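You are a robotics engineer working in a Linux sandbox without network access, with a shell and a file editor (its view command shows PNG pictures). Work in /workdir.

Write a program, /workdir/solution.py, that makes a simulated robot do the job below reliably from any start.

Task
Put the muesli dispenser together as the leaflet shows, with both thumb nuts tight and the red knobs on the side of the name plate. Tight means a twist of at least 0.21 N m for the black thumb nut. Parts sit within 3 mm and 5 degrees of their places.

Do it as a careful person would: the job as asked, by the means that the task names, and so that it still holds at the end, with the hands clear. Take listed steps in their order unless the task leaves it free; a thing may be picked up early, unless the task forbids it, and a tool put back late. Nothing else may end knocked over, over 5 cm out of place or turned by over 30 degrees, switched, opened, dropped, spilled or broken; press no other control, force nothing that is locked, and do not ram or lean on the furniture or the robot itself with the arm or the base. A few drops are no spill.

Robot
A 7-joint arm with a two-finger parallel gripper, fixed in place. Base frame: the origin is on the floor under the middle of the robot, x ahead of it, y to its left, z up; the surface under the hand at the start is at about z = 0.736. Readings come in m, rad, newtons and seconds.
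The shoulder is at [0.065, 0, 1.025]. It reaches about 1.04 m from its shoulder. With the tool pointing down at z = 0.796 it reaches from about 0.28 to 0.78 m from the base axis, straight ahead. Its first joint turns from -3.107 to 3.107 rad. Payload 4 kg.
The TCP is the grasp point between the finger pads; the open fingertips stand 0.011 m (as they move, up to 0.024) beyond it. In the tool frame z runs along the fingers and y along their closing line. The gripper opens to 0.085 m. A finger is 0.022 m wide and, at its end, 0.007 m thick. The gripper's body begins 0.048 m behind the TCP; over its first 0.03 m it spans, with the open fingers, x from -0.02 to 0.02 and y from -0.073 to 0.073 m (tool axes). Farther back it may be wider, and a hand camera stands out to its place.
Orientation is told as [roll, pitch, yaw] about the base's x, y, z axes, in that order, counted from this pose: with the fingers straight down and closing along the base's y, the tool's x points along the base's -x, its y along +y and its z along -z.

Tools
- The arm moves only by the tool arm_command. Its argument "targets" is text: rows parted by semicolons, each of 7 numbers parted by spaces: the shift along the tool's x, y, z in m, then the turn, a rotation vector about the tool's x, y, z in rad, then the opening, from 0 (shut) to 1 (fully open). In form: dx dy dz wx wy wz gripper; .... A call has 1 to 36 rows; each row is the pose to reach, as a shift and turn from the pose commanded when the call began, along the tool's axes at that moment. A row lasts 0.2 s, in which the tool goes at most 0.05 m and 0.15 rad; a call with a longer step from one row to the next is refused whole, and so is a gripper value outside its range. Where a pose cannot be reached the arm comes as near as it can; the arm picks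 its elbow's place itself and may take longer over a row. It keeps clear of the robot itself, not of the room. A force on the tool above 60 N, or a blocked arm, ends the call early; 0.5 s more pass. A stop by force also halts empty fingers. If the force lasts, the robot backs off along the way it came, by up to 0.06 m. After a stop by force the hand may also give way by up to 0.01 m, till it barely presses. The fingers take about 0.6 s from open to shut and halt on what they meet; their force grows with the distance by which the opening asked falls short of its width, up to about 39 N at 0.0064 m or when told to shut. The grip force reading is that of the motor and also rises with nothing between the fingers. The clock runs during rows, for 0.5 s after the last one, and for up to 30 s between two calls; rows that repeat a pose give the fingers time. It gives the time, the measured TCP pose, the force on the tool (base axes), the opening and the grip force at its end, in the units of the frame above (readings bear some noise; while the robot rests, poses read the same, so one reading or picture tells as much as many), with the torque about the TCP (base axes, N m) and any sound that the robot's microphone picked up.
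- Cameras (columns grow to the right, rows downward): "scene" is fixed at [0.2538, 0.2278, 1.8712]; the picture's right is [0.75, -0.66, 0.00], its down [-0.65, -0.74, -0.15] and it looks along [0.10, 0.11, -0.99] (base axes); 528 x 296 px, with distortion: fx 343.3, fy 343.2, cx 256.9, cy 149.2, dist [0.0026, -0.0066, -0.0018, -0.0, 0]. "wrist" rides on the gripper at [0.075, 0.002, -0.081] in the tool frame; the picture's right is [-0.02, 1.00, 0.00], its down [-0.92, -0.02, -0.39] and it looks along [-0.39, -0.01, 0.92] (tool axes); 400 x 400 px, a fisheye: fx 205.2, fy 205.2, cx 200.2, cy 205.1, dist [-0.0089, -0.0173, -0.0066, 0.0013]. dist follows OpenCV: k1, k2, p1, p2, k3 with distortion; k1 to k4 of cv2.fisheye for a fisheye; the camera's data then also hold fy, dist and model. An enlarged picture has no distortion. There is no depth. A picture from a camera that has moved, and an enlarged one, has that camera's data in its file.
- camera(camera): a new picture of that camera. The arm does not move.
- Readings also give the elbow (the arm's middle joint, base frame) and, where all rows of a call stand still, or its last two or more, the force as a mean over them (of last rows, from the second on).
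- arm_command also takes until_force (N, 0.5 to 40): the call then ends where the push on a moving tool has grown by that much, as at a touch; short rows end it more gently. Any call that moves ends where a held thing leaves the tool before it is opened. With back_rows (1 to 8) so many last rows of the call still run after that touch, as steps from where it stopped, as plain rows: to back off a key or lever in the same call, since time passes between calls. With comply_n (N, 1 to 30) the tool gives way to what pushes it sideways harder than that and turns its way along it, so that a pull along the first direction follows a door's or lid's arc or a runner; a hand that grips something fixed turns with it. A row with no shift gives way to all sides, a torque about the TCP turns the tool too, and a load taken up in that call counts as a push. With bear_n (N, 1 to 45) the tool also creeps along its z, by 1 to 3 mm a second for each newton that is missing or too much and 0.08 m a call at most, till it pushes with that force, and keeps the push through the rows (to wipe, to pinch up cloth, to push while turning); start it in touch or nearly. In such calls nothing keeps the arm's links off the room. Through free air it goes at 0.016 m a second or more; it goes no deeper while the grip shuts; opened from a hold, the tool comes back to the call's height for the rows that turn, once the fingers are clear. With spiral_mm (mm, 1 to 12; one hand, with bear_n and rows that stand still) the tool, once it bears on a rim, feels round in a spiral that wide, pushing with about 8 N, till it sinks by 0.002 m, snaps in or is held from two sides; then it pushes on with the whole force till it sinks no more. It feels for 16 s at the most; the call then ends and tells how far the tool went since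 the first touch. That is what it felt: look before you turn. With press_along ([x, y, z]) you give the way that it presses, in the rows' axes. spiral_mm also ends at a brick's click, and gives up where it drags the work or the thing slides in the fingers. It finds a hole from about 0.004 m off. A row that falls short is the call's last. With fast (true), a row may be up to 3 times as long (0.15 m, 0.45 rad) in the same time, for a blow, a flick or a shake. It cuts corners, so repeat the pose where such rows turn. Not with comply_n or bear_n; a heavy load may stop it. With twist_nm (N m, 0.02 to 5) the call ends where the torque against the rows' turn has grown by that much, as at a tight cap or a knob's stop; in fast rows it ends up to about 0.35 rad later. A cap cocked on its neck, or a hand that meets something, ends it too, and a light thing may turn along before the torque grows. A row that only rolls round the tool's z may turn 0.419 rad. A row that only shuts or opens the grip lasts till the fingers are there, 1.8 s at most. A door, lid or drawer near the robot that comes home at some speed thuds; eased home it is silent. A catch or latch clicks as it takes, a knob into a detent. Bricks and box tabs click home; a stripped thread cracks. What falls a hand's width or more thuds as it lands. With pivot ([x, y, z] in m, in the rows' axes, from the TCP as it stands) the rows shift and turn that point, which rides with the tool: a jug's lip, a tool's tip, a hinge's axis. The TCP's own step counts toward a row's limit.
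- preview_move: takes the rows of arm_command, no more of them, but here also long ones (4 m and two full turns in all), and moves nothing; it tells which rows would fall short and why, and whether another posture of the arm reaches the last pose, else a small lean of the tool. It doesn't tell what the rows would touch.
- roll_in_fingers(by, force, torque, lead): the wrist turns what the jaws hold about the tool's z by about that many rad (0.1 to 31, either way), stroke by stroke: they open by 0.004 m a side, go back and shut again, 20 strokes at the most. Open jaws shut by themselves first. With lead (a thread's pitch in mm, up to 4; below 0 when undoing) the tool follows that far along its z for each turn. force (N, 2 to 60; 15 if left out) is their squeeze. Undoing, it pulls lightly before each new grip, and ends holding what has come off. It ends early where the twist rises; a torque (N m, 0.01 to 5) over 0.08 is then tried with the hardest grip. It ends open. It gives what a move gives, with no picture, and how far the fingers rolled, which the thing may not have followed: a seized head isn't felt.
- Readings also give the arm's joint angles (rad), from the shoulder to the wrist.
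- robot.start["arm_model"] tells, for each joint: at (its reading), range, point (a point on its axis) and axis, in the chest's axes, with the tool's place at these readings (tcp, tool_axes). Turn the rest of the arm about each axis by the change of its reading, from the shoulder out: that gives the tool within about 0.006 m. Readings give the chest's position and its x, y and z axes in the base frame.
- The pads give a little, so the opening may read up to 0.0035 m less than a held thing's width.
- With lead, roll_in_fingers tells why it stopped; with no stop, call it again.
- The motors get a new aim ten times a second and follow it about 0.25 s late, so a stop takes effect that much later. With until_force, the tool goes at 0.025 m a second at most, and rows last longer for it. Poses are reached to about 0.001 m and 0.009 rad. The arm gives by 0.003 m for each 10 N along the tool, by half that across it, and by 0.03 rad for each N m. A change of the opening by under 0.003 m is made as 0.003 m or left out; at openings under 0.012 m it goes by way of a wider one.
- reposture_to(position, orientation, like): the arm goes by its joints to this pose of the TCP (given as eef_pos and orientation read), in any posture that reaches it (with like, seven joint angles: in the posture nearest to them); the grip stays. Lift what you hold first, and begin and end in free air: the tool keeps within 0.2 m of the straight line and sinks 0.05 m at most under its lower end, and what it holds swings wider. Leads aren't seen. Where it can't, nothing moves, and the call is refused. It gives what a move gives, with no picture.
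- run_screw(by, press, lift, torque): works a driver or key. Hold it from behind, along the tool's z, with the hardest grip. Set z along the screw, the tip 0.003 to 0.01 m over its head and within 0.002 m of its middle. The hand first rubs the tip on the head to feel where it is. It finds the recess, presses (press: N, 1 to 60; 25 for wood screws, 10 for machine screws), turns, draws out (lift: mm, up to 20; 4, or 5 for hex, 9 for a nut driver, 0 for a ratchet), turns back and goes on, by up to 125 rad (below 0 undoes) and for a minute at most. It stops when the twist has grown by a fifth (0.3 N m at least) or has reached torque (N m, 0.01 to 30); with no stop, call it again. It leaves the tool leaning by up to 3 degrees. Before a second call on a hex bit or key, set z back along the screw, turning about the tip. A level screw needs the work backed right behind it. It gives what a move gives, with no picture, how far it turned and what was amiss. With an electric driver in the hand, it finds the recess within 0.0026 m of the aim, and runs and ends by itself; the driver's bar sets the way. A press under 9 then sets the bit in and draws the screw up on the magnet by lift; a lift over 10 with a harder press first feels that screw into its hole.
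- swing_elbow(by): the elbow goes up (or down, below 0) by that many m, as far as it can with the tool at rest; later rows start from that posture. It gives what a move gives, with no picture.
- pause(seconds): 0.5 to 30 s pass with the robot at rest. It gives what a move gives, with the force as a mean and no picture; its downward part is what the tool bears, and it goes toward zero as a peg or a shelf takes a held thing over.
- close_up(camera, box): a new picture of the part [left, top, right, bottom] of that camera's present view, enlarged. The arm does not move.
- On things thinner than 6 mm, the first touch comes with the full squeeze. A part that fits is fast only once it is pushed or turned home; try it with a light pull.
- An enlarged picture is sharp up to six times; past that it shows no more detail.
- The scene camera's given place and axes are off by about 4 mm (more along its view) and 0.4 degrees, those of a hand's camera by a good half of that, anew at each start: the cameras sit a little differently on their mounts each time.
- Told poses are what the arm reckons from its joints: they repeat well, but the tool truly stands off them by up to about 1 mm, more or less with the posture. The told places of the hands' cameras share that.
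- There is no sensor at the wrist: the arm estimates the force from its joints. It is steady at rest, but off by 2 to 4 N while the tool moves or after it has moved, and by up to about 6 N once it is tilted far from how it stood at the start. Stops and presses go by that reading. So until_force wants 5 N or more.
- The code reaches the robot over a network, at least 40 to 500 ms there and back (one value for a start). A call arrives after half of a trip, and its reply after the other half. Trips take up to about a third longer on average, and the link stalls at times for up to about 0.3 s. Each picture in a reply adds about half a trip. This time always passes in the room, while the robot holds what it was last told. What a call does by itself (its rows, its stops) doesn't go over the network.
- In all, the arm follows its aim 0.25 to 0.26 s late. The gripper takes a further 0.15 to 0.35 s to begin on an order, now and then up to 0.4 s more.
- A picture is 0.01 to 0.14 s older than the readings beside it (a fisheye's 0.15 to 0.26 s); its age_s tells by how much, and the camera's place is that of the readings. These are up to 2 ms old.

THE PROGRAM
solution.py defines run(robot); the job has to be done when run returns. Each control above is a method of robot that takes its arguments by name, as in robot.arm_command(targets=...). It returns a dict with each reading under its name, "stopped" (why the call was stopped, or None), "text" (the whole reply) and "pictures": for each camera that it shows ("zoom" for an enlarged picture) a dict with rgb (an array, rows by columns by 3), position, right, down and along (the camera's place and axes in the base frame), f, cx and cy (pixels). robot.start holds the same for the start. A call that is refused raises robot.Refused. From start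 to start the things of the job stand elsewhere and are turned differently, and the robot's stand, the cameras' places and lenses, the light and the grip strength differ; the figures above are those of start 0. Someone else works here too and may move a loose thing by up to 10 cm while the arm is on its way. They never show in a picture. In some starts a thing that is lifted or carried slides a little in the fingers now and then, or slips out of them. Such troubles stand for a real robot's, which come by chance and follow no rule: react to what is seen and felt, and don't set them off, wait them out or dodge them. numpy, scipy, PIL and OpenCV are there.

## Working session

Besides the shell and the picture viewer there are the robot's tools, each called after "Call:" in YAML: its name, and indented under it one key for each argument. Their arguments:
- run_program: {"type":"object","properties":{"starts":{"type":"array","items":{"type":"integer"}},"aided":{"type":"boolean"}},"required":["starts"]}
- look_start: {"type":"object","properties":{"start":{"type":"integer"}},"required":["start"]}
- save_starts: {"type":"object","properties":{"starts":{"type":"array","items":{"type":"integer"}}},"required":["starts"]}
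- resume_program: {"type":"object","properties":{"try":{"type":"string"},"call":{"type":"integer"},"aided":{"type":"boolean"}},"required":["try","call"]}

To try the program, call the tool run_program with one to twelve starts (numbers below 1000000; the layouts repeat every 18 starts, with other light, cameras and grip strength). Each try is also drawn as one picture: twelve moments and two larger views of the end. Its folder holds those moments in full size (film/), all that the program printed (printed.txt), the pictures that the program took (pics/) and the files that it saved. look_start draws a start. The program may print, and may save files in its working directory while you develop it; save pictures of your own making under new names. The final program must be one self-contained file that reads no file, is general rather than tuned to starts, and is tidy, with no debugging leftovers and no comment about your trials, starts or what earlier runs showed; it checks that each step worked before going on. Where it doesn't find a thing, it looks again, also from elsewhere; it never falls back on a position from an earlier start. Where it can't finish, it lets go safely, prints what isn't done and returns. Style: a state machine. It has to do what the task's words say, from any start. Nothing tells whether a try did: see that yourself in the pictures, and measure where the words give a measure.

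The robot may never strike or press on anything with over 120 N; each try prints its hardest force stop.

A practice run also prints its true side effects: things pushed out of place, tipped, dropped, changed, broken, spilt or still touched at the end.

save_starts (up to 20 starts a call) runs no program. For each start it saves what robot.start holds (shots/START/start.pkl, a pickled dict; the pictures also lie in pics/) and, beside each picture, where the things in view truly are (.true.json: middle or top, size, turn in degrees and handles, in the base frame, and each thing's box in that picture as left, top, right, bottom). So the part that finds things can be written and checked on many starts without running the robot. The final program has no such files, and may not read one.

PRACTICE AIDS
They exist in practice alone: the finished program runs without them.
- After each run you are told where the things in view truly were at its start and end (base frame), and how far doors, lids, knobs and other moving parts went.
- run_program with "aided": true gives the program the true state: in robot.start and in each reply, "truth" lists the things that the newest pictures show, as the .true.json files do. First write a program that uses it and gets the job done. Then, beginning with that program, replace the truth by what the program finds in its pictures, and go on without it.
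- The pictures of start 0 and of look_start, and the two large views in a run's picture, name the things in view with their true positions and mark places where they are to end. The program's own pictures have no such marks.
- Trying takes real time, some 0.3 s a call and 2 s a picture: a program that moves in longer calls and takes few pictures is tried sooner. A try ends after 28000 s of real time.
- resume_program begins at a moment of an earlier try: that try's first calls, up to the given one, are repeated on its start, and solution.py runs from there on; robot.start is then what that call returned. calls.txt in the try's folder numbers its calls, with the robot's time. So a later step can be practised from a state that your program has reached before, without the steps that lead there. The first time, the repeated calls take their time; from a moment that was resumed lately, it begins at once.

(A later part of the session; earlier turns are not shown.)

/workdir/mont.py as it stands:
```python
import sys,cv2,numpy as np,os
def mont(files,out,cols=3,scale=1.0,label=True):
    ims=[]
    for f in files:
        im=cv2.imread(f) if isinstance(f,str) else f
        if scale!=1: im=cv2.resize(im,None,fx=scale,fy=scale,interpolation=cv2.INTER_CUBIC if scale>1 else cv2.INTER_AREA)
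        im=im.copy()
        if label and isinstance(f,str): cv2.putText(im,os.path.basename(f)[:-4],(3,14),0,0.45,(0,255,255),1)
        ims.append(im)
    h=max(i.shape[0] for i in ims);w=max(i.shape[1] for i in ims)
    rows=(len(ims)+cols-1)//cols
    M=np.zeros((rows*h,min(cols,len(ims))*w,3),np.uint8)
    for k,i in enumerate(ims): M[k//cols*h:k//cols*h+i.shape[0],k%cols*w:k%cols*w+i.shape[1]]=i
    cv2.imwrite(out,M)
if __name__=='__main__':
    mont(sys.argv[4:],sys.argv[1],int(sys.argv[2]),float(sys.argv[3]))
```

```bash
cd /workdir && cat src/h_job.py
```

```text
# ------------------------------------------------------------------- the job

TABLE_ABOUT = 0.74
IN_HAND = (1.5 * MM, 0.3 * MM, 0.7 * MM, 0.7 * DEG, 3 * DEG, 0.2 * DEG, 0)
SLID = (6 * MM, 0.3 * MM, 6 * MM, 1.5 * DEG, 8 * DEG, 0.2 * DEG, 0)
SEATED = (1 * MM, 1 * MM, 0.3 * MM, 0.2 * DEG, 0.2 * DEG, 1 * DEG, 0)
STANDING = (1.5 * MM, 1.5 * MM, 0.5 * MM, 0, 0, 0.5 * DEG, 0)
LOOSE = (4 * MM, 4 * MM, 4 * MM, 0.1, 0.1, 0.1, 0)
NUDGES = np.vstack([(0, 0), circle(1.3, 6)[[0, 3, 1, 4, 2, 5]], circle(2.3, 12)[1::2]])
CLOCKWISE, TIGHT = -1, 0.28
MOST_ERRANDS, MOST_TROUBLES = 9, 16


class Trouble(Exception):
    """A step did not go as planned."""


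@dataclass
class Errand:
    """One part is taken in a grip, to its seat (turned into a like pose) or to a spot on the table."""
    part: Body
    grip: Grip
    turned: np.ndarray = None
    spot: np.ndarray = None
    misses: int = 0
    height: float = 0.0


class Job:
    """A state machine: each state is a method that gives the next state, or None at the end."""

    def __init__(self, robot):
        self.arm = Arm(robot)
        self.room = Room(TABLE_ABOUT)
        self.steps = leaflet_steps()
        self.built = {"base": np.eye(4)}
        self.grips = {}
        self.errand = self.load = self.gripped = self.focus = None
        self.views = []
        self.errands = self.troubles = 0

    def run(self):
        state = self.unfold
        while state:
            try:
                state = self.enter(state)
            except (Trouble, self.arm.robot.Refused) as trouble:
                print(f"{state.__name__}: {trouble}")
                self.troubles += 1
                state = None if state == self.finish else self.recover if self.troubles < MOST_TROUBLES else self.finish
        print("Not done: " + ", ".join(step.name for step in self.steps) if self.steps else "The dispenser is put together.")

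    def enter(self, state):
        return state()

    # ---- what is known

    @property
    def step(self):
        return self.steps[0]

    @property
    def scale(self):
        return self.room.stand.size * MM

    @property
    def part(self):
        return self.errand.part

    @property
    def grip(self):
        return self.errand.grip

    @property
    def entry(self):
        """The height over its seat at which the part of the present step is still free."""
        return self.step.entry * self.scale + 4 * MM

    def held(self):
        return self.load.at(self.arm.pose @ self.load.pose)

    def seat(self):
        """Where the part of the present step belongs."""
        return self.room.stand.pose @ self.built[self.step.support] @ frame(np.array(self.step.seat) * self.scale)

    def seats(self):
        turns = WHEEL_TURNS if self.step.kind == "wheel" else (0,)
        return [self.seat() @ frame(rotation=turn(Y * angle * DEG)) for angle in turns]

    def aim(self, x=0.0, y=0.0, z=0.0, tilt=(0, 0, 0)):
        """A pose for the load, set off from its seat; after each miss the aim lies a little elsewhere."""
        nudge = NUDGES[self.errand.misses] * self.step.play * MM
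        return raised(self.seat() @ frame((*nudge, 0)) @ self.errand.turned @ frame((x, y, 0), turn(tilt)), z)

    def tool_for(self, pose):
        return pose @ inverse(self.load.pose)

    def missing(self):
        kinds = [step.kind for step in self.steps]
        for body in self.room.loose:
            kinds.remove(body.kind)
        return kinds

    def middle_bearing(self):
        """The scene camera looks at the middle of the work."""
        eye = told_pose(self.arm.lenses["scene"].data)
        return bearing_of(eye[:3, 3] + eye[:3, 2] * (self.room.table - eye[2, 3]) / eye[2, 2])[0]

    # ---- moving

    def expect(self, stopped, goal):
        distance, angle = gap_between(self.arm.pose, goal)
        if stopped or distance > 5 * MM or angle > 2.5 * DEG:
            raise Trouble(stopped or "the arm fell short")

    def move(self, goal, **options):
        self.expect(self.arm.line(goal, **options), goal)

    def travel(self, goal):
        arm = self.arm
        legs = self.room.route(arm.pose, goal, arm.opening, self.load)
        if legs is None:
            raise Trouble("there is no free way")
        rows = [pose for leg in legs if max(gap_between(leg[0], leg[-1])) > 1e-4 for pose in paced(leg, 1.0)]
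        self.expect(arm.follow(rows + [goal] * 2), goal)

    def touch(self, goal, speed, force=8):
        """Go toward the goal; tells whether something was met on the way."""
        stopped = self.arm.line(goal, speed=speed, rest=0, until_force=force)
        if self.load and not self.holds():
            raise Trouble("the part left the fingers")
        return bool(stopped)

    def holds(self):
        return self.arm.opening > 1 * MM and abs(self.arm.opening - self.grip.width) < 5 * MM

    def lookout(self, bearing, radius, height=0.39, lean=15 * DEG, spin=0.0):
        room = self.room
        pose = within_reach(pose_of([bearing, radius, room.table + height, 0, -lean, spin]))
        for _ in range(12):
            if room.free_space(pose, self.arm.opening, room.bodies(), limit=0.04) < 0.03:
                pose = within_reach(raised(pose, 0.02))
        return pose

    def let_go(self):
        arm = self.arm
        self.part.pose, self.load = self.held().pose, None
        self.room.loose.append(self.part)
        arm.grip(self.grip.gape)
        self.move(within_reach(shifted(arm.pose, way_out(arm.pose) * 0.05)), speed=0.06)

    # ---- looking

    def views_of(self, body):
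        views = [self.arm.look(body.point(sight[:3]), sight[3] * body.size * MM) for sight in KINDS[body.kind].sights]
        return [view for view in views if view]

    def look_down(self, outward):
        spot = (self.arm.pose @ self.arm.eye)[:3, 3] * (1, 1, 0) + UP * self.room.table
        return self.arm.look(spot + unit((spot - SHOULDER) * (1, 1, 0)) * outward, 0.23)

    def chart(self):
        if self.focus is not None:
            return Chart(self.views, self.room.table, self.focus, 0.3)
        return Chart(self.views, self.room.table, np.mean([view.pose[:3, 3] for view in self.views], 0), 0.64)

    def fit_stand(self, views, others):
        room = self.room
        stand = room.stand.at(raised(room.stand.pose, room.table - room.stand.position[2]))
        fit = Fit(stand, views, room.bodies(but=room.stand) + others, stand.pose, STANDING, 4 * MM, 0.8 * MM)
        if fit.count > 40:
            if fit.share < 0.35:
                raise Trouble("the base is not where it was")
            room.stand = fit.body

    def fit_load(self, views):
        """Find how the part sits in the fingers, near to how it was gripped or else slid."""
        tool, others = self.arm.pose, self.room.bodies()
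        pinch, held = tool @ self.grip.pinch, self.load.at(tool @ self.gripped)
        fit = Fit(held, views, others, pinch, IN_HAND, 4 * MM, 0.7 * MM)
        if fit.share < 0.75:
            slides = [pinch @ frame((0, 0, out * MM), turn(Y * angle * DEG))
                      for out, angle in ((0, 0), (6, 0), (0, 7), (0, -7), (0, 18), (0, -18))]
            slid = max((Fit(held.at(slide @ inverse(pinch) @ held.pose), views, others, slide, SLID, 8 * MM, 0.7 * MM)
                        for slide in slides), key=lambda other: other.share)
            if slid.share > fit.share + (0.3 if held.shape.glossy else 0.12):
                fit, self.gripped = slid, inverse(tool) @ slid.body.pose
        if fit.share < 0.3:
            raise Trouble("the part is not seen in the fingers")
        self.load = fit.body.at(inverse(tool) @ fit.body.pose)

    def measure(self):
        """Look at the load and the stand; gives the load's height over its seat."""
        views = self.views_of(self.held())
        self.fit_load(views)
        self.fit_stand(views, [self.held()])
        return self.height()

    def height(self):
        return self.held().position[2] - self.seat()[2, 3]

    # ---- choosing an errand

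    def direct_errand(self, parts):
        for seat in self.seats():
            best, bound = None, math.inf
            for part in parts:
                plan = self.room.transfer(part, seat, self.entry, self.grips[part.kind], bound)
                if plan:
                    bound, grip, part.pose, left = plan
                    best = Errand(part, grip, turned=inverse(self.seat()) @ left)
            if best:
                return best
        return None

    def errand_aside(self, part, onward):
        """An errand to a free spot; with onward, to one from which the part can go on to its seat."""
        room, obstacles, grips = self.room, self.room.bodies(but=part), self.grips[part.kind]
        takers = room.workable(part, APPROACH, grips, obstacles, 8)
        leavers = (room.workable(part.at(seat), self.entry, grips, obstacles, 6) for seat in self.seats())
        leavers = next(filter(None, leavers), []) if onward and takers else []
        for spot in room.spots(part) if takers and (leavers or not onward) else ():
            best, bound = None, math.inf
            for yaw in np.arange(0, 2 * math.pi, 30 * DEG)[:1 if KINDS[part.kind].copies > 12 else None]:
                there = part.at(upright(spot, yaw) @ resting(part).pose)
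                later = min([grip.cost + room.stance(grip, there, APPROACH, obstacles)[0] for grip in leavers], default=0)
                plan = later < bound and room.transfer(part, there.pose, APPROACH, takers, bound - later)
                if plan:
                    bound, best = plan[0] + later, plan
            if best:
                part.pose = best[2]
                return Errand(part, best[1], spot=best[3])
        return None

    def errand_for_room(self, part):
        """An errand that takes a loose neighbour out of the hand's way."""
        room, obstacles, grips = self.room, self.room.bodies(but=part), self.grips[part.kind]
        if not room.workable(part, APPROACH, grips, obstacles, 1):
            for neighbour in sorted(room.loose, key=lambda body: norm(body.centre - part.centre))[1:5]:
                obstacles.remove(neighbour)
                if room.workable(part, APPROACH, grips, obstacles, 1):
                    return self.errand_aside(neighbour, False)
        return None

    # ---- states: finding things

    def unfold(self):
        arm = self.arm
        arm.line(within_reach(raised(arm.pose, max(self.room.table + 0.39 - arm.pose[2, 3], 0))), speed=0.2)
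        if arm.joints[1] < 0 or abs(arm.joints[2]) > 0.6:
            arm.reposture(self.lookout(self.middle_bearing(), 0.45))
        return self.survey

    def survey(self):
        self.views, self.focus = [], None
        middle = self.middle_bearing() + (0, 7, -7)[self.troubles % 3] * DEG
        for radius, bearings, outwards in ((0.6, (55, 33, 11, -11, -33, -55), (0.04, 0.26)),
                                           (0.33, (-51, -17, 17, 51), (0.04,))):
            for bearing in bearings:
                self.travel(self.lookout(middle + bearing * DEG, radius))
                self.views += filter(None, map(self.look_down, outwards))
        return self.review if self.grips else self.find_base

    def find_base(self):
        room, chart = self.room, self.chart()
        base = Body("base", SHAPES["base"], frame(), 0.96)
        fits = best_fits(chart.places(base, yaws_for(base), 3, []), self.views, [], (*ON_TABLE[:2], 0.01, 0, 0, 0.1, 0.04))
        if not fits:
            raise Trouble("the base is not in sight")
        room.stand = fits[0].body
        facing = self.middle_bearing() - math.pi / 2 + np.arange(-45, 45, 1.2) * DEG
        places = [place for size in np.arange(0.83, 1.04, 0.025) for place in
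                  chart.places(Body("leaflet", SHAPES["leaflet"], frame(), size), facing, 1, [])]
        fits = best_fits(sorted(places, key=lambda place: -place[0])[:3], self.views, [room.stand], (*ON_TABLE[:6], 0.02))
        room.leaflet = fits[0].body if fits else None
        return self.calibrate

    def calibrate(self):
        room, views = self.room, []
        bearing, radius = bearing_of(room.stand.position)
        for spin, height, lean, inward in ((2.4, 0.27, 0, 0), (1.3, 0.22, 0.3, 0.1), (0, 0.36, 0.1, 0),
                                           (-1.3, 0.22, 0, 0.03), (-2.4, 0.26, 0.4, 0.1)):
            self.travel(self.lookout(bearing, min(radius - inward, 0.58), height, lean, spin))
            views += self.views_of(room.stand)
        calibrate(self.arm.lenses["wrist"], [room.stand], views + nearest_views(self.views, room.stand, 4), [])
        room.table = room.stand.position[2]
        if room.leaflet:
            fits = best_fits([(1, room.leaflet.at(raised(room.leaflet.pose, room.table - room.leaflet.position[2])))],
                             self.views, [room.stand], (*ON_TABLE[:6], 0.02))
            room.leaflet = fits[0].body if fits else room.leaflet
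        self.grips = {kind: grips_for(kind, room.stand.size) for kind in KINDS}
        return self.find_parts

    def look_about(self):
        self.views = []
        bearing, radius = bearing_of(self.focus)
        for aside, inward in ((-0.09, 0.12), (0, 0), (0.09, 0.12)):
            self.travel(self.lookout(bearing + aside / radius, np.clip(radius - inward, 0.33, 0.62)))
            self.views += filter(None, [self.arm.look(self.focus * (1, 1, 0) + UP * self.room.table, 0.23)])
        return self.review

    def review(self):
        """Forget the parts that are no longer where they were, and follow the stand if it was moved."""
        room = self.room
        for body in [room.stand] + room.loose:
            others = room.bodies(but=body)
            fit = Fit(body, nearest_views(self.views, body, 3), others, body.pose, SEATED, 3 * MM, 2 * MM)
            if fit.count > 30 and fit.share < 0.45:
                if body is room.stand:
                    stand = resting(body)
                    fits = best_fits(self.chart().places(stand, yaws_for(stand), 3, []), self.views, others)
                    room.stand = fits[0].body if fits else body
                else:
                    room.loose.remove(body)
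        return self.find_parts

    def find_parts(self):
        room, chart = self.room, self.chart()
        for kind in ("deck", "pan", "grate", "hopper", "lid", "chute", "wheel", "nut"):
            if kind in self.missing():
                body = resting(Body(kind, SHAPES[kind], frame(), room.stand.size))
                for fit in best_fits(chart.places(body, yaws_for(body), 5, room.bodies()), self.views, room.bodies()):
                    apart = all(norm(fit.body.centre - other.centre) > 0.03 for other in room.loose)
                    if kind in self.missing() and apart and clearance(fit.body, room.bodies()) > -2 * MM:
                        room.loose.append(fit.body)
        room.note_top()
        if self.missing() and self.focus is not None:
            return self.survey
        if self.missing() and self.troubles < 2:
            raise Trouble("not in sight: " + ", ".join(self.missing()))
        return self.choose

    # ---- states: taking a part

    def choose(self):
        self.errands += 1
        if not self.steps or self.errands > MOST_ERRANDS:
            return self.finish
        parts = sorted((body for body in self.room.loose if body.kind == self.step.kind),
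                       key=lambda body: norm(body.centre - self.seat()[:3, 3]))
        self.focus = parts[0].centre if parts else None
        if parts and clearance(parts[0].at(self.seat()), parts[:1]) < 0.01:
            parts = parts[:1]
        errands = itertools.chain([self.direct_errand(parts)], (self.errand_aside(part, True) for part in parts),
                                  map(self.errand_for_room, parts))
        self.errand = next(filter(None, errands), None)
        if not self.errand:
            raise Trouble(f"there is no way to take the {self.step.name}")
        self.focus = self.part.centre
        return self.approach

    def approach(self):
        room, part, views = self.room, self.part, []
        freedom = ON_TABLE if part.corners()[:, 2].min() < room.table + 3 * MM else LOOSE
        for height in (OVERVIEW, APPROACH):
            tool = part.pose @ self.grip.pose
            self.travel(within_reach(shifted(tool, way_out(tool) * height)))
            if height == OVERVIEW:
                self.arm.raise_elbow()
                self.arm.grip(self.grip.gape)
            fresh = self.views_of(part)
            views += fresh
            fit = max((Fit(part.at(part.seat((0, 0, 0), angle * DEG)), views, room.bodies(but=part),
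                           frame(part.position), freedom, 4 * MM, 0.8 * MM)
                       for angle in ((0, 90) if part.kind == "chute" else (0,))), key=lambda other: other.share)
            if Fit(fit.body, fresh, room.bodies(but=part), fit.body.pose, SEATED, 2 * MM, 1.5 * MM).share < 0.45:
                raise Trouble(f"the {part.kind} is not where it was")
            turned, part.pose = gap_between(fit.body.pose, part.pose)[1], fit.body.pose
            if turned > 45 * DEG:
                return self.choose
        return self.grasp

    def grasp(self):
        arm, tool = self.arm, self.part.pose @ self.grip.pose
        self.move(shifted(tool, way_out(tool) * 0.03), rest=0)
        self.move(tool, speed=0.025, until_force=10)
        arm.grip(0)
        if not self.holds():
            raise Trouble("the fingers missed")
        self.room.loose.remove(self.part)
        self.gripped = frame((inverse(arm.pose) @ tool)[:3, 3] * (1, 0, 1)) @ inverse(self.grip.pose)
        self.load = self.part.at(self.gripped)
        return self.lift

    def lift(self):
        self.move(raised(self.arm.pose, APPROACH), speed=0.08)
        self.fit_load(self.views_of(self.held()))
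        return self.bring if self.errand.spot is None else self.set_down

    def set_down(self):
        spot = self.errand.spot
        self.travel(self.tool_for(raised(spot, 0.03)))
        self.fit_load(self.views_of(self.held()))
        if not self.touch(self.tool_for(raised(spot, 4 * MM)), 0.025):
            self.touch(self.tool_for(raised(spot, -1 * MM)), 0.006)
        self.let_go()
        self.part.pose = spot
        return self.choose

    # ---- states: fitting a part

    def bring(self):
        self.travel(within_reach(self.tool_for(self.aim(z=self.entry + HOVER))))
        return self.align

    def align(self):
        arm = self.arm
        for attempt in range(6):
            low = self.measure() < self.entry + 4 * MM
            miss = np.linalg.norm((self.held().corners() - self.load.at(self.aim()).corners())[:, :2], axis=1).max()
            if low and miss < (0.4 * self.step.play + 0.15 * attempt) * MM:
                return self.start_thread if self.step.kind == "nut" else self.insert
            # The arm makes no very short moves, so each correction goes by way of a pose higher up.
            above, goal = (self.tool_for(self.aim(z=self.entry + more)) for more in (8 * MM, 0))
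            self.expect(arm.follow(paced([arm.pose, above], 0.2) + paced([above, goal], 0.15) + [goal]), goal)
        raise Trouble("the part does not line up")

    def insert(self):
        for x, y, z, *tilt in CORNER_FIRST if self.step.kind == "pan" else ((0, 0, 3, 0, 0),):
            met = self.touch(self.tool_for(self.aim(x * MM, y * MM, z * self.scale, np.array([*tilt, 0]) * DEG)), 0.015)
        if not met or self.height() < 5 * MM:
            self.touch(self.tool_for(self.aim(z=-0.7 * MM)), 0.006)
        return self.release if self.measure() < 2.7 * MM else self.retry

    def retry(self):
        self.move(raised(self.arm.pose, max(self.entry - self.height(), 4 * MM)), speed=0.04)
        if self.errand.misses + 1 == len(NUDGES):
            raise Trouble("the part does not go home")
        self.errand.misses += 1
        return self.align

    def stroke(self, direction):
        """Swing the hand about the stud as far as it is free to go; clockwise, it sinks with the thread."""
        errand, aims = self.errand, []
        lead = THREAD_PITCH * self.scale / (2 * math.pi) if direction == CLOCKWISE else 0
        for angle in np.arange(0, 3.3, 0.1):
            aim = self.aim(z=max(errand.height - lead * angle, 0), tilt=UP * direction * angle)
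            tool = self.tool_for(aim)
            if aims and (strain(tool) > 0.6 or direction * polar_of(tool)[5] > 1.6
                         or self.room.free_space(tool, self.grip.gape, self.room.bodies(), limit=2 * MM) < 0):
                break
            aims.append(aim)
        tools = [self.tool_for(aim) for aim in aims]
        self.expect(self.arm.follow(paced([self.arm.pose] + tools, 1.0)), tools[-1])
        reached = inverse(self.seat()) @ aims[-1]
        errand.turned, errand.height = frame(rotation=reached[:3, :3]), reached[2, 3]
        return 0.1 * (len(aims) - 1)

    def start_thread(self):
        """Press the nut on the stud, turn it, and try with a light pull whether the thread has taken."""
        errand, turned = self.errand, self.errand.turned
        self.touch(self.tool_for(self.aim(z=self.entry - 8 * MM)), 0.005, force=6)
        errand.height = self.height()
        self.stroke(CLOCKWISE)
        self.move(self.tool_for(self.aim(z=errand.height + 1 * MM)), speed=0.005)
        if not self.touch(self.tool_for(self.aim(z=errand.height + 6 * MM)), 0.004, force=6):
            errand.turned = turned
            return self.retry
        self.move(self.tool_for(self.aim(z=errand.height + 0.5 * MM)), speed=0.005)
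        return self.tighten

    def tighten(self):
        """Turn till the fingers slip on the nut; the twist that goes when they open is the nut's."""
        arm, turned = self.arm, 0.0
        for _ in range(60):
            twist = arm.torque[2]
            arm.grip(self.grip.width + 0.012)
            if twist - arm.torque[2] > TIGHT and turned > 20:
                self.load = self.load.at(inverse(arm.pose) @ self.seat())
                return self.release
            if turned > 60:
                break
            self.stroke(-CLOCKWISE)
            arm.grip(0)
            if not self.holds():
                raise Trouble("the nut left its stud")
            turned += self.stroke(CLOCKWISE)
        raise Trouble("the nut does not get tight")

    def release(self):
        self.let_go()
        return self.check

    def check(self):
        room, part, views = self.room, self.part, self.views_of(self.part)
        self.fit_stand(views, [])
        seat, others = self.seat(), room.bodies(but=part)
        home = seat @ self.errand.turned
        free = Fit(part, views, others, part.pose, LOOSE, 4 * MM, 0.8 * MM)
        fit = Fit(part.at(home), views, others, home, SEATED, 2 * MM, 0.8 * MM)
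        if fit.share < free.share - (0.3 if part.shape.glossy else 0.08):
            fit = free
        part.pose = nearest_likeness(part.kind, fit.body.pose, seat)
        distance, angle = gap_between(part.pose, seat)
        if part.kind == "wheel":
            angle = norm(shortest_turn(part.pose[:3, 1], seat[:3, 1]))
        if fit.share < 0.3 or distance > 2.5 * MM or angle > 4 * DEG:
            raise Trouble(f"the {self.step.name} is not in its place")
        room.loose.remove(part)
        local = inverse(room.stand.pose) @ part.pose
        self.built[self.step.name] = upright((*local[:2, 3], (inverse(room.stand.pose) @ seat)[2, 3]), yaw_of(local))
        room.stand = room.stand.joined(part)
        self.steps.pop(0)
        self.errands, self.errand = 0, None
        return self.choose

    # ---- states: when something went wrong, and the end

    def recover(self):
        arm = self.arm
        if self.load and self.holds() and self.errand.spot is None:
            self.errand.spot = self.part.pose
            if not self.touch(within_reach(raised(arm.pose, APPROACH)), 0.025, force=10):
                return self.set_down
        if self.load:
            self.focus = arm.pose[:3, 3]
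        self.empty_hand()
        return self.survey if self.focus is None else self.look_about

    def empty_hand(self):
        """Lower what is held till it rests, open the fingers and draw them up."""
        arm = self.arm
        if self.load and self.holds():
            arm.line(raised(arm.pose, self.room.table - self.held().corners()[:, 2].min()), speed=0.025, until_force=8)
        self.load = None
        if arm.asked == 0:
            arm.grip(self.grip.gape)
        arm.line(within_reach(shifted(arm.pose, way_out(arm.pose) * APPROACH)), speed=0.025, until_force=15)

    def finish(self):
        self.empty_hand()
        self.travel(self.lookout(self.middle_bearing() + 0.9, 0.38, 0.45))


def run(robot):
    Job(robot).run()
```

```bash
cd /workdir && cat dev/hook.py dev/lib.py dev/sub.py dev/pl.py mk.sh; ls runs | tail -20
```

```text
# ================= development hooks (not part of the final program)
import pickle, time, traceback
np.set_printoptions(suppress=True, precision=1, linewidth=200)
_log = open('log.txt', 'w')
_S = dict(calls=0, truth={}, n=0, job=None, state='', rec=[], pics={}, known={}, inhand=None)
MOST_CALLS = 900
class _Stop(BaseException): pass
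def L(*a): print(*a, file=_log); _log.flush()
def _watch(truth):
    job = _S['job']
    for t in truth:
        k = t['name'].split()[-1]; c = np.array(t['centre']); _S['truth'].setdefault(k, []).append((_S['calls'], t))
        known = _S['known'].setdefault(k, [])
        if job and job.load and job.load.kind == k and norm(job.held().centre - c) < 0.25 and all(norm(c - o) > 0.004 for o in known): continue
        if all(norm(c - o) > 0.004 for o in known):
            if job and job.grips and _S['state'] not in ('release', 'check', 'set_down'): L('## NEWPLACE', k, c * 1e3, 'yaw', t['yaw'], 'tilt', t['tilt'], 'call', _S['calls'])
            known.append(c)
class _R:
    def __init__(s, r): s.r = r; s.Refused = r.Refused; s.start = r.start
    def __getattr__(s, k):
        f = getattr(s.r, k)
        def g(**kw):
            _S['calls'] += 1
            if _S['calls'] > MOST_CALLS: raise _Stop()
            try: r = f(**kw)
            except s.r.Refused as e:
                L('   REFUSED', k, e); raise
            _watch(r.get('truth') or [])
            if 'eef_pos' in r:
                opts = {a: b for a, b in kw.items() if a not in ('targets', 'like', 'position', 'orientation')}
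                extra = {a: b for a, b in r.items() if not a.startswith('stopped') and a not in ('time', 'eef_pos', 'orientation', 'wrist_force', 'mean force', 'torque', 'gripper_width', 'gripper_force', 'joint angles', 'elbow', 'stopped', 'text', 'pictures', 'truth', "joints allow a turn about the tool's z of", 'chest position', 'chest axes')}
                q = r['joint angles']
                L('   c%d t%.0f %s' % (_S['calls'], r['time'], k[:4]), *opts.values(), np.array(r['eef_pos']) * 1e3, 'F', np.array(r['wrist_force']).round(), 'Tz %.2f' % r['torque'][2], 'w%.1f g%.0f' % (r['gripper_width'] * 1e3, r['gripper_force']), 'q3567', np.array([q[2], q[4], q[5], q[6]]), 'STOP ' + str(r['stopped'])[8:60] if r['stopped'] else '', 'EXTRA ' + str(extra)[:200] if extra else '')
            return r
        return g
def _overlay(v, b, others):
    im = np.ascontiguousarray(v.image[:, :, ::-1].astype('u1'))
    ol = Outline(v, b, others)
    if len(ol):
        ol.match(0.001); P, g, t, sp, _ = ol.misses(0.0004)
        for u, tt in zip(v.project(P)[0], t): cv2.circle(im, tuple(int(x) for x in u * 8), 6, (0, 200, 0) if tt > 0.12 else (255, 0, 255), -1, cv2.LINE_AA, 3)
    return im
def _true(b):
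    c = [(n, t) for n, t in _S['truth'].get(b.kind, [])[-12:] if n >= _S['calls'] - 3]
    if not c: return ''
    mid = b.point(SHAPES[b.kind].centre)
    t = min(c[::-1], key=lambda e: norm(mid - e[1]['centre']) > 0.02)[1]
    return 'true %s tilt %s/%.1f yaw %.1f' % (((mid - t['centre']) * 1e3).round(1), t['tilt'], lean_of(b.pose) / DEG, wrap(yaw_of(b.pose) / DEG - t['yaw'], 360 / KINDS[b.kind].copies))
_view_init = View.__init__
def _vi(s, picture, lens, hand):
    _view_init(s, picture, lens, hand); s.call = _S['calls']
    if lens.name != 'above':
        _S['pics'][s.call] = dict({k: v for k, v in picture.items() if k != 'rgb'}, png=cv2.imencode('.png', picture['rgb'])[1], tool=hand.pose, width=_S['job'].arm.opening, cam=lens.name, truth=[t for v in _S['truth'].values() for n, t in v[-6:] if n >= _S['calls'] - 3])
View.__init__ = _vi
_fit_init = Fit.__init__
def _fi(s, body, views, others, *a, **k):
    _fit_init(s, body, views, others, *a, **k)
    if _S['state'] in QUIET or not views or (a[1] == SLID and not np.allclose(a[0], _S['job'].arm.pose @ _S['job'].grip.pinch)): return
    d = inverse(body.pose) @ s.body.pose
    L('  fit%d %s %.2f/%d moved' % (_S['n'], body.kind, s.share, s.count), d[:3, 3] * 1e3, turn_vector(d[:3, :3]) / DEG, _true(s.body), 'slid' if a[1] == SLID else '')
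    cv2.imwrite('f%03d.jpg' % _S['n'], np.hstack([_overlay(v, s.body, others) for v in views[-3:] if v.lens.name == 'wrist']), [1, 88]); _S['n'] += 1
Fit.__init__ = _fi
QUIET = ('find_base', 'find_parts', 'calibrate', 'review')
_measure = Job.measure
def _me(s):
    g = s.gripped; h = _measure(s); off = inverse(s.aim()) @ s.held().pose
    L('  OFF', off[:3, 3] * 1e3, turn_vector(off[:3, :3]) / DEG, 'SLID' if s.gripped is not g else ''); return h
Job.measure = _me
def _b(b): return b and (b.kind, b.pose, b.size)
def _enter(s, state):
    _S['job'] = s; _S['state'] = state.__name__; r = s.room
    L('== %s [%s] call %d cpu %.0f' % (state.__name__, s.steps[0].name if s.steps else '', _S['calls'], time.process_time()))
    _S['rec'].append(dict(state=state.__name__, call=_S['calls'], left=len(s.steps), table=r.table, stand=_b(r.stand), leaflet=_b(r.leaflet), loose=[_b(b) for b in r.loose], load=_b(s.load), gripped=s.gripped, pinch=s.errand and s.grip.pinch, built=dict(s.built), error=s.arm.lenses['wrist'].error, mount=s.arm.mount, focus=s.focus, top=r.known_top))
    if state.__name__ == 'approach': L('  grip', s.part.kind, 'cost %.2f w %.1f' % (s.grip.cost, s.grip.width * 1e3), 'polar %s' % (polar_of(s.part.pose @ s.grip.pose) / (DEG, MM, MM, DEG, DEG, DEG)).round(), 'ASIDE' if s.errand.spot is not None else '')
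    name = s.steps and s.step.name; seat = s.steps and s.grips and inverse(r.stand.pose) @ s.seat(); part = s.errand and s.part
    try: return state()
    except Exception as e:
        L('!! TROUBLE', state.__name__, name, e); raise
    finally:
        if state.__name__ == 'check':
            off = inverse(r.stand.pose @ seat) @ part.pose; L('  CHECK', name, off[:3, 3] * 1e3, turn_vector(off[:3, :3]) / DEG)
Job.enter = _enter
_run = run
def run(robot):
    t0 = time.time(); _watch(robot.start.get('truth') or [])
    try: _run(_R(robot))
    except (Exception, _Stop): L(traceback.format_exc()); print(traceback.format_exc()[-300:])
    L('END real %.0f' % (time.time() - t0))
    pickle.dump(dict(rec=_S['rec'], pics=_S['pics'], truth=_S['truth']), open('rec.pkl', 'wb'))
import glob,pickle,sys,time,os
os.environ.setdefault('OPENBLAS_NUM_THREADS','1')
sys.path.insert(0,'/workdir')
from mont import mont
for f in sorted(glob.glob('/workdir/src/*.py')): exec(compile(open(f).read(),f,'exec'))
np.set_printoptions(suppress=True,precision=3,linewidth=200)
def overlay(v,bodies,others=(),k=1.5,dist=0.001):
    im=cv2.resize(v.image[:,:,::-1].astype('u1'),None,fx=k,fy=k,interpolation=cv2.INTER_CUBIC)
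    for b in bodies:
        ol=Outline(v,b,[o for o in list(bodies)+list(others) if o is not b])
        if len(ol):
            ol.match(dist); P,g,t,sp,_=ol.misses(dist*0.4)
            for u,tt in zip(v.project(P)[0],t): cv2.circle(im,tuple(int(x) for x in ((u+0.5)*k-0.5)*8),8,(0,200,0) if tt>0.12 else (255,0,255),-1,cv2.LINE_AA,3)
    return im
def truth_body(t,size=None,z0=None):
    k=t['name'].split()[-1]; L=dict(base=310,pan=220,grate=208,deck=306,chute=58,wheel=41,hopper=100,lid=104,nut=28,leaflet=455)[k]
    b=Body(k,SHAPES[k],upright([*t['centre'][:2],z0 or t['foot_top_z'][0]],t['yaw']*DEG),size or t['size'][0]/L/MM)
    if k=='wheel': b.pose=b.seat((0,13,18.3))
    return b
class Rec:
    def __init__(s,name):
        d=pickle.load(open(f'/workdir/runs/{name}/rec.pkl','rb')); s.rec=d['rec']; s.pics=d['pics']; s.d=d
        s.lens=Lens('wrist',{}); s.lens.error=s.rec[-1]['error']
    def view(s,c):
        p=s.pics[c]; v=View(dict(p,rgb=cv2.imdecode(p['png'],1)),s.lens if p['cam']=='wrist' else Lens('scene',{}),hand_at(p['tool'],p['width'])); v.call=c; return v
    def views(s,state,k=0):
        i=[j for j,r in enumerate(s.rec) if r['state']==state][k]; hi=s.rec[i+1]['call'] if i+1<len(s.rec) else 1e9
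        return [s.view(c) for c in s.pics if s.rec[i]['call']<c<=hi]
    def at(s,state,k=0): return [r for r in s.rec if r['state']==state][k]
def B(t): return t and Body(t[0],SHAPES[t[0]],t[1],t[2])
def sub(p,a,b):
    p='/workdir/'+p; s=open(p).read(); assert s.count(a)==1,(p,s.count(a),a); open(p,'w').write(s.replace(a,b,1))
def between(p,a,b,new):
    p='/workdir/'+p; s=open(p).read(); i=s.index(a); j=s.index(b,i+1) if b else len(s); open(p,'w').write(s[:i]+new+s[j:])
from lib import *
import json
def layout(n):
    T={}
    for f in glob.glob(f'/workdir/shots/{n}/pics/*.true.json'):
        d=json.load(open(f)); d=d if isinstance(d,list) else d['things']
        for t in d: T[(t['name'],tuple(t['centre']))]=t
    T=list(T.values()); base=truth_body([t for t in T if 'base' in t['name']][0])
    room=Room(base.position[2]); room.stand=base
    for t in T:
        if 'leaf' in t['name']: room.leaflet=truth_body(t,z0=room.table)
        elif 'base' not in t['name']: room.loose.append(truth_body(t,base.size,room.table))
    if room.leaflet is None:
        for f in glob.glob(f'/workdir/runs/00[67]_start{n}/data.pkl'):
            for p in pickle.load(open(f,'rb'))['pics']:
                for t in p['truth'] or []:
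                    if 'leaf' in t['name']: room.leaflet=truth_body(t,z0=room.table)
    return room
if __name__=='__main__':
  for n in map(int,sys.argv[1:]):
    room=layout(n); built={'base':np.eye(4)}; out=[]; t0=time.time(); sc=room.stand.size*MM
    for st in leaflet_steps():
        built[st.name]=built[st.support]@frame(np.array(st.seat)*sc); seat=room.stand.pose@built[st.name]
        grips=grips_for(st.kind,room.stand.size); rise=st.entry*sc+4*MM
        parts=[p for p in room.loose if p.kind==st.kind]
        ok=next(filter(None,([q for q in [(room.transfer(p,seat@frame(rotation=turn(Y*a*DEG)),rise,grips),p) for p in parts] if q[0]] for a in (WHEEL_TURNS if st.kind=="wheel" else (0,)))),[])
        if ok:
            pl,part=min(ok,key=lambda p:p[0][0]); tool=pl[2]@pl[1].pose; load=part.at(inverse(pl[1].pose)); room.loose.remove(part)
            r=room.route(raised(tool,APPROACH),within_reach(raised(pl[3]@pl[1].pose,rise+HOVER)),pl[1].width,load)
            out.append('%s %.1f/%d%s'%(st.kind[:2],pl[0],round(180-lean_of(tool)/DEG),'' if r else 'NOROUTE'))
        elif parts:
            part=parts[0]; ob=room.bodies(but=part); room.loose.remove(part)
            out.append('%s NO(%d,%d)'%(st.kind[:2].upper(),sum(room.stance(g,part,APPROACH,ob)[1] is not None for g in grips),sum(room.stance(g,part.at(seat),rise,ob)[1] is not None for g in grips)))
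        else: out.append('-')
        room.stand=room.stand.joined(Body(st.kind,SHAPES[st.kind],seat,room.stand.size))
    print(n,'L' if room.leaflet else ' ',' '.join(out),'t%.0f'%(time.time()-t0),flush=True)
#!/bin/bash
cd /workdir; export LC_ALL=C
cat src/*.py > solution.py
if [ "$1" != final ]; then cat dev/hook.py "$@" >> solution.py; fi
python3 -m py_compile solution.py && wc -l solution.py
007_start16
007_start2
007_start3
007_start7
007_start8
007_start9
008_start0
008_start2
008_start5
009_start0
009_start2
009_start5
010_start0
010_start2
010_start5
011_start5
012_start5
013_start5
014_start18
014_start23
```

```bash
cd /workdir && ls runs/014_start23 | head -20 | tr '\n' ' '; grep -n -B14 -A6 'TROUBLE' runs/014_start23/log.txt | cut -c1-260 | head -60; cat runs/014_start23/printed.txt | head
```

```text
calls.txt f000.jpg f001.jpg f002.jpg f003.jpg f004.jpg f005.jpg film film.png log.txt pics printed.txt rec.pkl solution.py 32-   c48 t84 arm_ [324.5 343.1 832.4] F [0. 2. 2.] Tz 0.12 w20.0 g0 q3567 [-0.7  0.6  0.8  0.4]  
33-  fit2 pan 0.46/614 moved [ 0.1  0.2 -0. ] [ 0.  -0.   0.1] true [ 0.  -0.3  0.8] tilt 0/0.0 yaw -0.3 
34-  fit3 pan 0.67/234 moved [0.2 0.7 0.1] [-0.   0.   0.4] true [ 0.8 -0.4  0.9] tilt 0/0.0 yaw 0.2 
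35-== grasp [pan] call 51 cpu 21
36-   c52 t86 arm_ [324.8 343.4 802.5] F [1. 1. 0.] Tz 0.02 w20.0 g0 q3567 [-0.7  0.6  0.8  0.3]  
37-   c53 t89 arm_ 10 [325.2 343.5 772.8] F [ 1.  1. -0.] Tz 0.01 w20.0 g0 q3567 [-0.6  0.7  0.7  0.3]  
38-   c54 t90 arm_ [325.2 343.5 772.8] F [ 1.  1. -0.] Tz -0.02 w2.9 g33 q3567 [-0.6  0.7  0.7  0.3]  
39-== lift [pan] call 54 cpu 21
40-   c55 t92 arm_ [325.2 344.  832.9] F [0. 1. 0.] Tz -0.09 w2.9 g33 q3567 [-0.7  0.6  0.8  0.4]  
41-  fit4 pan 0.73/154 moved [-0.7  0.1  0.6] [-0.2  0.2 -0.5] true [0.2 1.  1.4] tilt 0/0.3 yaw -0.7 
42-  fit5 pan 0.75/157 moved [-0.1  0.4  3. ] [ 2.  -0.3 -0.5] true [0.4 0.5 3.7] tilt 0/2.1 yaw -0.7 slid
43-== bring [pan] call 58 cpu 22
44-## NEWPLACE wheel [376. 440. 756.] yaw 102.0 tilt 0 call 59
45-   c59 t98 arm_ [427.8 201.6 942.5] F [2. 3. 0.] Tz 0.09 w0.0 g30 q3567 [-0.4  0.2  1.  -0.4] STOP in row 19: the held thing left the tool; the command EXTRA {'heard': 'thud'}
46:!! TROUBLE bring pan stopped in row 19: the held thing left the tool; the commanded pose is now the measured one
47-== recover [pan] call 59 cpu 22
48-## NEWPLACE pan [380. 297. 764.] yaw 49.0 tilt 19 call 60
49-   c60 t99 arm_ [427.9 201.7 942.7] F [2. 2. 0.] Tz 0.06 w20.0 g0 q3567 [-0.4  0.2  1.  -0.4]  
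50-   c61 t103 arm_ 15 [ 427.8  201.6 1002.9] F [ 2.  1. -0.] Tz -0.04 w20.0 g0 q3567 [-0.4  0.1  1.2 -0.4]  
51-== look_about [pan] call 61 cpu 22
52-   c62 t105 arm_ [ 377.    93.8 1129.3] F [1. 2. 2.] Tz -0.05 w20.0 g0 q3567 [-0.3 -0.1  1.3  0.1]  
--
56-== find_parts [pan] call 67 cpu 22
57-== survey [pan] call 67 cpu 24
58-   c68 t114 arm_ [ 352.2  524.7 1128.8] F [1. 1. 0.] Tz 0.03 w20.0 g0 q3567 [-0.6  0.4  1.5 -0.2]  
59-   c71 t117 arm_ [ 527.2  376.3 1128.7] F [1. 2. 1.] Tz -0.05 w20.0 g0 q3567 [-0.6  0.3  1.5 -0.2]  
60-   c74 t120 arm_ [ 633.5  174.2 1129.7] F [2. 1. 2.] Tz -0.02 w20.0 g0 q3567 [-0.5  0.3  1.4 -0.2]  
61-   c77 t122 arm_ [ 657.2  -53.4 1129.3] F [2. 2. 2.] Tz -0.03 w20.0 g0 q3567 [-0.4  0.2  1.4 -0.1]  
62-   c80 t125 arm_ [ 594.8 -273.4 1129.9] F [2. 2. 2.] Tz -0.09 w20.0 g0 q3567 [-0.3  0.2  1.4 -0.1]  
63-   c83 t128 arm_ [ 451.8 -452.8 1129.7] F [2. 1. 2.] Tz -0.02 w20.0 g0 q3567 [-0.2  0.1  1.4 -0.1]  
64-   c86 t131 arm_ [ 293.5 -232.6 1127.4] F [2. 0. 2.] Tz 0.03 w20.0 g0 q3567 [-0.2 -0.   1.3  0. ]  
65-   c88 t133 arm_ [ 383.7  -63.7 1129.7] F [1. 1. 1.] Tz -0.05 w20.0 g0 q3567 [-0.5 -0.1  1.3  0.1]  
66-   c90 t136 arm_ [ 363.3  128.2 1130.3] F [2. 1. 1.] Tz 0.13 w20.0 g0 q3567 [-0.5 -0.1  1.3  0.2]  
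67-   c92 t138 arm_ [ 239.5  276.5 1128.7] F [0. 1. 0.] Tz 0.04 w20.0 g0 q3567 [-0.8 -0.2  1.3  0.3]  
68-== review [pan] call 93 cpu 25
69-== find_parts [pan] call 93 cpu 25
70:!! TROUBLE find_parts pan not in sight: pan
71-== recover [pan] call 93 cpu 29
72-   c94 t146 arm_ 15 [ 239.8  276.  1188.8] F [0. 3. 1.] Tz -0.14 w20.0 g0 q3567 [-0.7 -0.2  1.5  0.2]  
73-== survey [pan] call 94 cpu 29
74-   c95 t149 arm_ [ 469.7  439.6 1128. ] F [1. 2. 1.] Tz -0.05 w20.0 g0 q3567 [-0.8  0.5  1.5 -0.2]  
75-   c98 t152 arm_ [ 603.3  252.  1128.6] F [1. 1. 2.] Tz 0.05 w20.0 g0 q3567 [-0.7  0.4  1.5 -0.2]  
76-   c101 t155 arm_ [ 659.7   30.4 1129.2] F [2. 0. 1.] Tz 0.08 w20.0 g0 q3567 [-0.6  0.4  1.5 -0.2]  
77-   c104 t158 arm_ [ 626.8 -196.6 1129.8] F [1. 2. 3.] Tz -0.06 w20.0 g0 q3567 [-0.5  0.3  1.5 -0.2]  
78-   c107 t160 arm_ [ 511.8 -394.7 1130.1] F [2. 0. 1.] Tz -0.01 w20.0 g0 q3567 [-0.4  0.3  1.4 -0.1]  
79-   c110 t163 arm_ [ 331.  -533.9 1128.7] F [3. 2. 0.] Tz 0.00 w20.0 g0 q3567 [-0.3  0.2  1.4 -0.1]  
80-   c113 t166 arm_ [ 230.3 -283.5 1129.3] F [2. 1. 1.] Tz 0.07 w20.0 g0 q3567 [-0.3 -0.1  1.3  0.1]  
81-   c115 t168 arm_ [ 359.3 -140.6 1129.5] F [3. 1. 1.] Tz -0.12 w20.0 g0 q3567 [-0.6 -0.1  1.3  0.2]  
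82-   c117 t172 arm_ [ 386.4   51.5 1128.6] F [2. 1. 0.] Tz -0.02 w20.0 g0 q3567 [-0.4 -0.1  1.3  0.1]  
83-   c119 t174 arm_ [ 301.3  225.  1129.1] F [2. 1. 1.] Tz 0.14 w20.0 g0 q3567 [-0.7 -0.2  1.3  0.2]  
84-== review [pan] call 120 cpu 29
85-== find_parts [pan] call 120 cpu 30
86-== choose [pan] call 120 cpu 33
87:!! TROUBLE choose pan there is no way to take the pan
88-== recover [pan] call 120 cpu 33
89-   c121 t182 arm_ 15 [ 301.2  224.6 1188.7] F [1. 1. 1.] Tz -0.02 w20.0 g0 q3567 [-0.7 -0.2  1.5  0.2]  
90-== survey [pan] call 121 cpu 33
91-   c122 t184 arm_ [ 414.4  485.  1129.5] F [ 2.  1. -0.] Tz 0.10 w20.0 g0 q3567 [-0.8  0.5  1.5 -0.3]  
92-   c125 t187 arm_ [ 569.9  317.2 1129.4] F [1. 1. 1.] Tz 0.01 w20.0 g0 q3567 [-0.8  0.5  1.5 -0.2]  
93-   c128 t190 arm_ [ 650.6  103.  1129.8] F [1. 1. 1.] Tz -0.09 w20.0 g0 q3567 [-0.7  0.4  1.5 -0.2]  
bring: stopped in row 19: the held thing left the tool; the commanded pose is now the measured one
find_parts: not in sight: pan
choose: there is no way to take the pan
survey: the arm fell short
survey: the arm fell short
survey: the arm fell short
survey: the arm fell short
survey: the arm fell short
survey: the arm fell short
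survey: the arm fell short
```

```bash
cd /workdir && grep -n -B12 -A2 'TROUBLE' runs/014_start18/log.txt | cut -c1-260 | head -50; sed -n 1,3p runs/014_start18/calls.txt | cut -c1-300
```

```text
28-   c43 t78 arm_ [ 58.9 431.  919.7] F [1. 1. 1.] Tz -0.10 w20.5 g0 q3567 [-0.5  0.3  1.   0.5]  
29-  fit0 pan 0.47/309 moved [0.1 2.3 0.1] [-0.   0.   0.8] true [ 0.1 -0.2  0. ] tilt 0/0.0 yaw 1.1 
30-  fit1 pan 0.60/301 moved [-0.   0.1  0.1] [-0.   0.1  0. ] true [-0.  -0.3  0.1] tilt 0/0.1 yaw 1.1 
31-   c47 t81 arm_ [ 57.6 428.7 830.1] F [ 0. -0.  1.] Tz -0.02 w20.5 g0 q3567 [-0.4  0.4  0.7  0.4]  
32-  fit2 pan 0.48/633 moved [ 0.  -0.1  0. ] [0.  0.  0.1] true [ 0.1 -0.1  0.1] tilt 0/0.0 yaw 1.2 
33-  fit3 pan 0.63/326 moved [ 0.   0.1 -0.1] [ 0.  -0.   0.1] true [ 0.  -0.1  0. ] tilt 0/0.0 yaw 1.3 
34-== grasp [pan] call 50 cpu 21
35-   c51 t83 arm_ [ 57.5 429.1 799.8] F [ 1. -1.  1.] Tz -0.13 w20.5 g0 q3567 [-0.4  0.4  0.7  0.4]  
36-   c52 t85 arm_ 10 [ 57.3 428.9 769.8] F [-0.  0.  1.] Tz 0.01 w20.5 g0 q3567 [-0.4  0.4  0.6  0.3]  
37-   c53 t87 arm_ [ 57.3 428.9 769.9] F [-0.  0.  1.] Tz -0.01 w2.8 g37 q3567 [-0.4  0.4  0.6  0.3]  
38-== lift [pan] call 53 cpu 21
39-   c54 t88 arm_ [ 57.3 429.6 829.5] F [1. 0. 0.] Tz -0.04 w0.0 g31 q3567 [-0.4  0.4  0.7  0.4] STOP in row 6: the held thing left the tool; the commande 
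40:!! TROUBLE lift pan stopped in row 6: the held thing left the tool; the commanded pose is now the measured one
41-== recover [pan] call 54 cpu 21
42-## NEWPLACE pan [ 89. 459. 745.] yaw -48.0 tilt 0 call 55
--
169-   c153 t217 arm_ [333.9 281.2 814.8] F [0. 1. 0.] Tz -0.07 w85.1 g0 q3567 [ 0.6 -0.5  0.7  0.9]  
170-  fit50 deck 0.77/781 moved [ 0.2 -0.2  0. ] [-0.  0. -0.] true [-0.1  0.2 -0.3] tilt 0/0.0 yaw 0.1 
171-  fit51 deck 0.84/391 moved [ 0.3 -0.2  0. ] [-0.   0.1  0. ] true [-0.4  0.5 -0.2] tilt 0/0.1 yaw 0.2 
172-== grasp [deck] call 156 cpu 40
173-   c157 t219 arm_ [334.3 282.7 785. ] F [1. 0. 1.] Tz -0.16 w85.1 g0 q3567 [ 0.5 -0.6  0.6  1. ]  
174-   c158 t222 arm_ 10 [333.2 282.3 754.5] F [0. 1. 2.] Tz -0.05 w85.1 g0 q3567 [ 0.5 -0.6  0.5  1. ]  
175-   c159 t223 arm_ [333.5 282.4 755. ] F [ 1. -0.  1.] Tz 0.01 w68.3 g41 q3567 [ 0.5 -0.6  0.5  1. ]  
176-== lift [deck] call 159 cpu 40
177-   c160 t225 arm_ [333.7 282.1 815. ] F [ 0.  1. -2.] Tz -0.07 w68.3 g41 q3567 [ 0.6 -0.5  0.7  0.9]  
178-  fit52 deck 0.84/307 moved [ 0.  -0.2  0.2] [ 0.2  0.3 -0. ] true [ 0.4  0.4 -0.3] tilt 0/0.1 yaw 0.2 
179-== bring [deck] call 163 cpu 40
180-   c164 t229 arm_ [434.7 416.7 932.1] F [-1.  1.  0.] Tz -0.08 w0.0 g30 q3567 [ 0.7 -0.5  1.3  0.5] STOP in row 12: the held thing left the tool; the command 
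181:!! TROUBLE bring deck stopped in row 12: the held thing left the tool; the commanded pose is now the measured one
182-== recover [deck] call 164 cpu 40
183-## NEWPLACE deck [427. 359. 819.] yaw 171.0 tilt 38 call 165
--
194-   c176 t249 arm_ [ 211.2  581.3 1126.1] F [-1.  2.  0.] Tz -0.15 w85.1 g0 q3567 [ 0.1 -0.   1.4  0. ]  
195-   c179 t252 arm_ [ 417.5  481.3 1126.5] F [0. 2. 0.] Tz -0.09 w85.1 g0 q3567 [ 0.2 -0.1  1.4  0.1]  
196-   c182 t254 arm_ [ 571.9  313.  1124.9] F [ 1. -0.  1.] Tz 0.09 w85.1 g0 q3567 [ 0.3 -0.2  1.4  0.1]  
197-   c185 t257 arm_ [ 652.5   97.7 1125.7] F [1. 2. 0.] Tz -0.15 w85.1 g0 q3567 [ 0.4 -0.2  1.4  0.1]  
198-   c188 t260 arm_ [ 645.  -130.7 1125.7] F [2. 0. 0.] Tz -0.07 w85.1 g0 q3567 [ 0.5 -0.3  1.4  0.2]  
199-   c191 t263 arm_ [ 385.4  -49.9 1125.8] F [-0.  1.  1.] Tz -0.04 w85.1 g0 q3567 [ 0.4  0.1  1.3 -0.1]  
200-   c193 t265 arm_ [ 358.7  142.8 1125.9] F [1. 1. 0.] Tz 0.01 w85.1 g0 q3567 [ 0.1  0.   1.3 -0. ]  
201-   c195 t268 arm_ [ 228.2  283.4 1125.8] F [0. 2. 0.] Tz 0.05 w85.1 g0 q3567 [-0.2 -0.   1.3  0.1]  
202-   c197 t270 arm_ [  40.3  329.8 1126.9] F [1. 2. 0.] Tz 0.03 w85.1 g0 q3567 [-0.4 -0.1  1.3  0.1]  
203-== review [deck] call 198 cpu 42
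204-== find_parts [deck] call 198 cpu 42
205-== choose [deck] call 198 cpu 46
206:!! TROUBLE choose deck there is no way to take the deck
207-== recover [deck] call 198 cpu 46
208-   c199 t279 arm_ 15 [  40.9  329.4 1178.4] F [1. 2. 0.] Tz -0.03 w85.1 g0 q3567 [ 0.5  0.1  1.4 -0.2]  EXTRA {'out of reach, approached as far as the arm can': "row 13 (row 13: the arm would meet the robot's body; short by 0.004 m and 0.0 rad)"}
209-== survey [deck] call 199 cpu 46
210-   c200 t282 arm_ [  23.6  379.3 1168.5] F [1. 1. 1.] Tz -0.07 w85.1 g0 q3567 [ 1.1  0.2  1.4 -0.2]  EXTRA {'out of reach, approached as far as the arm can': "row 3 (row 3: the arm would meet the robot's body; short by 0.03 m and 0.017 rad)"}
211:!! TROUBLE survey deck the arm fell short
1 1.1 s pause
2 1.1 s camera
3 1.2 s camera
```

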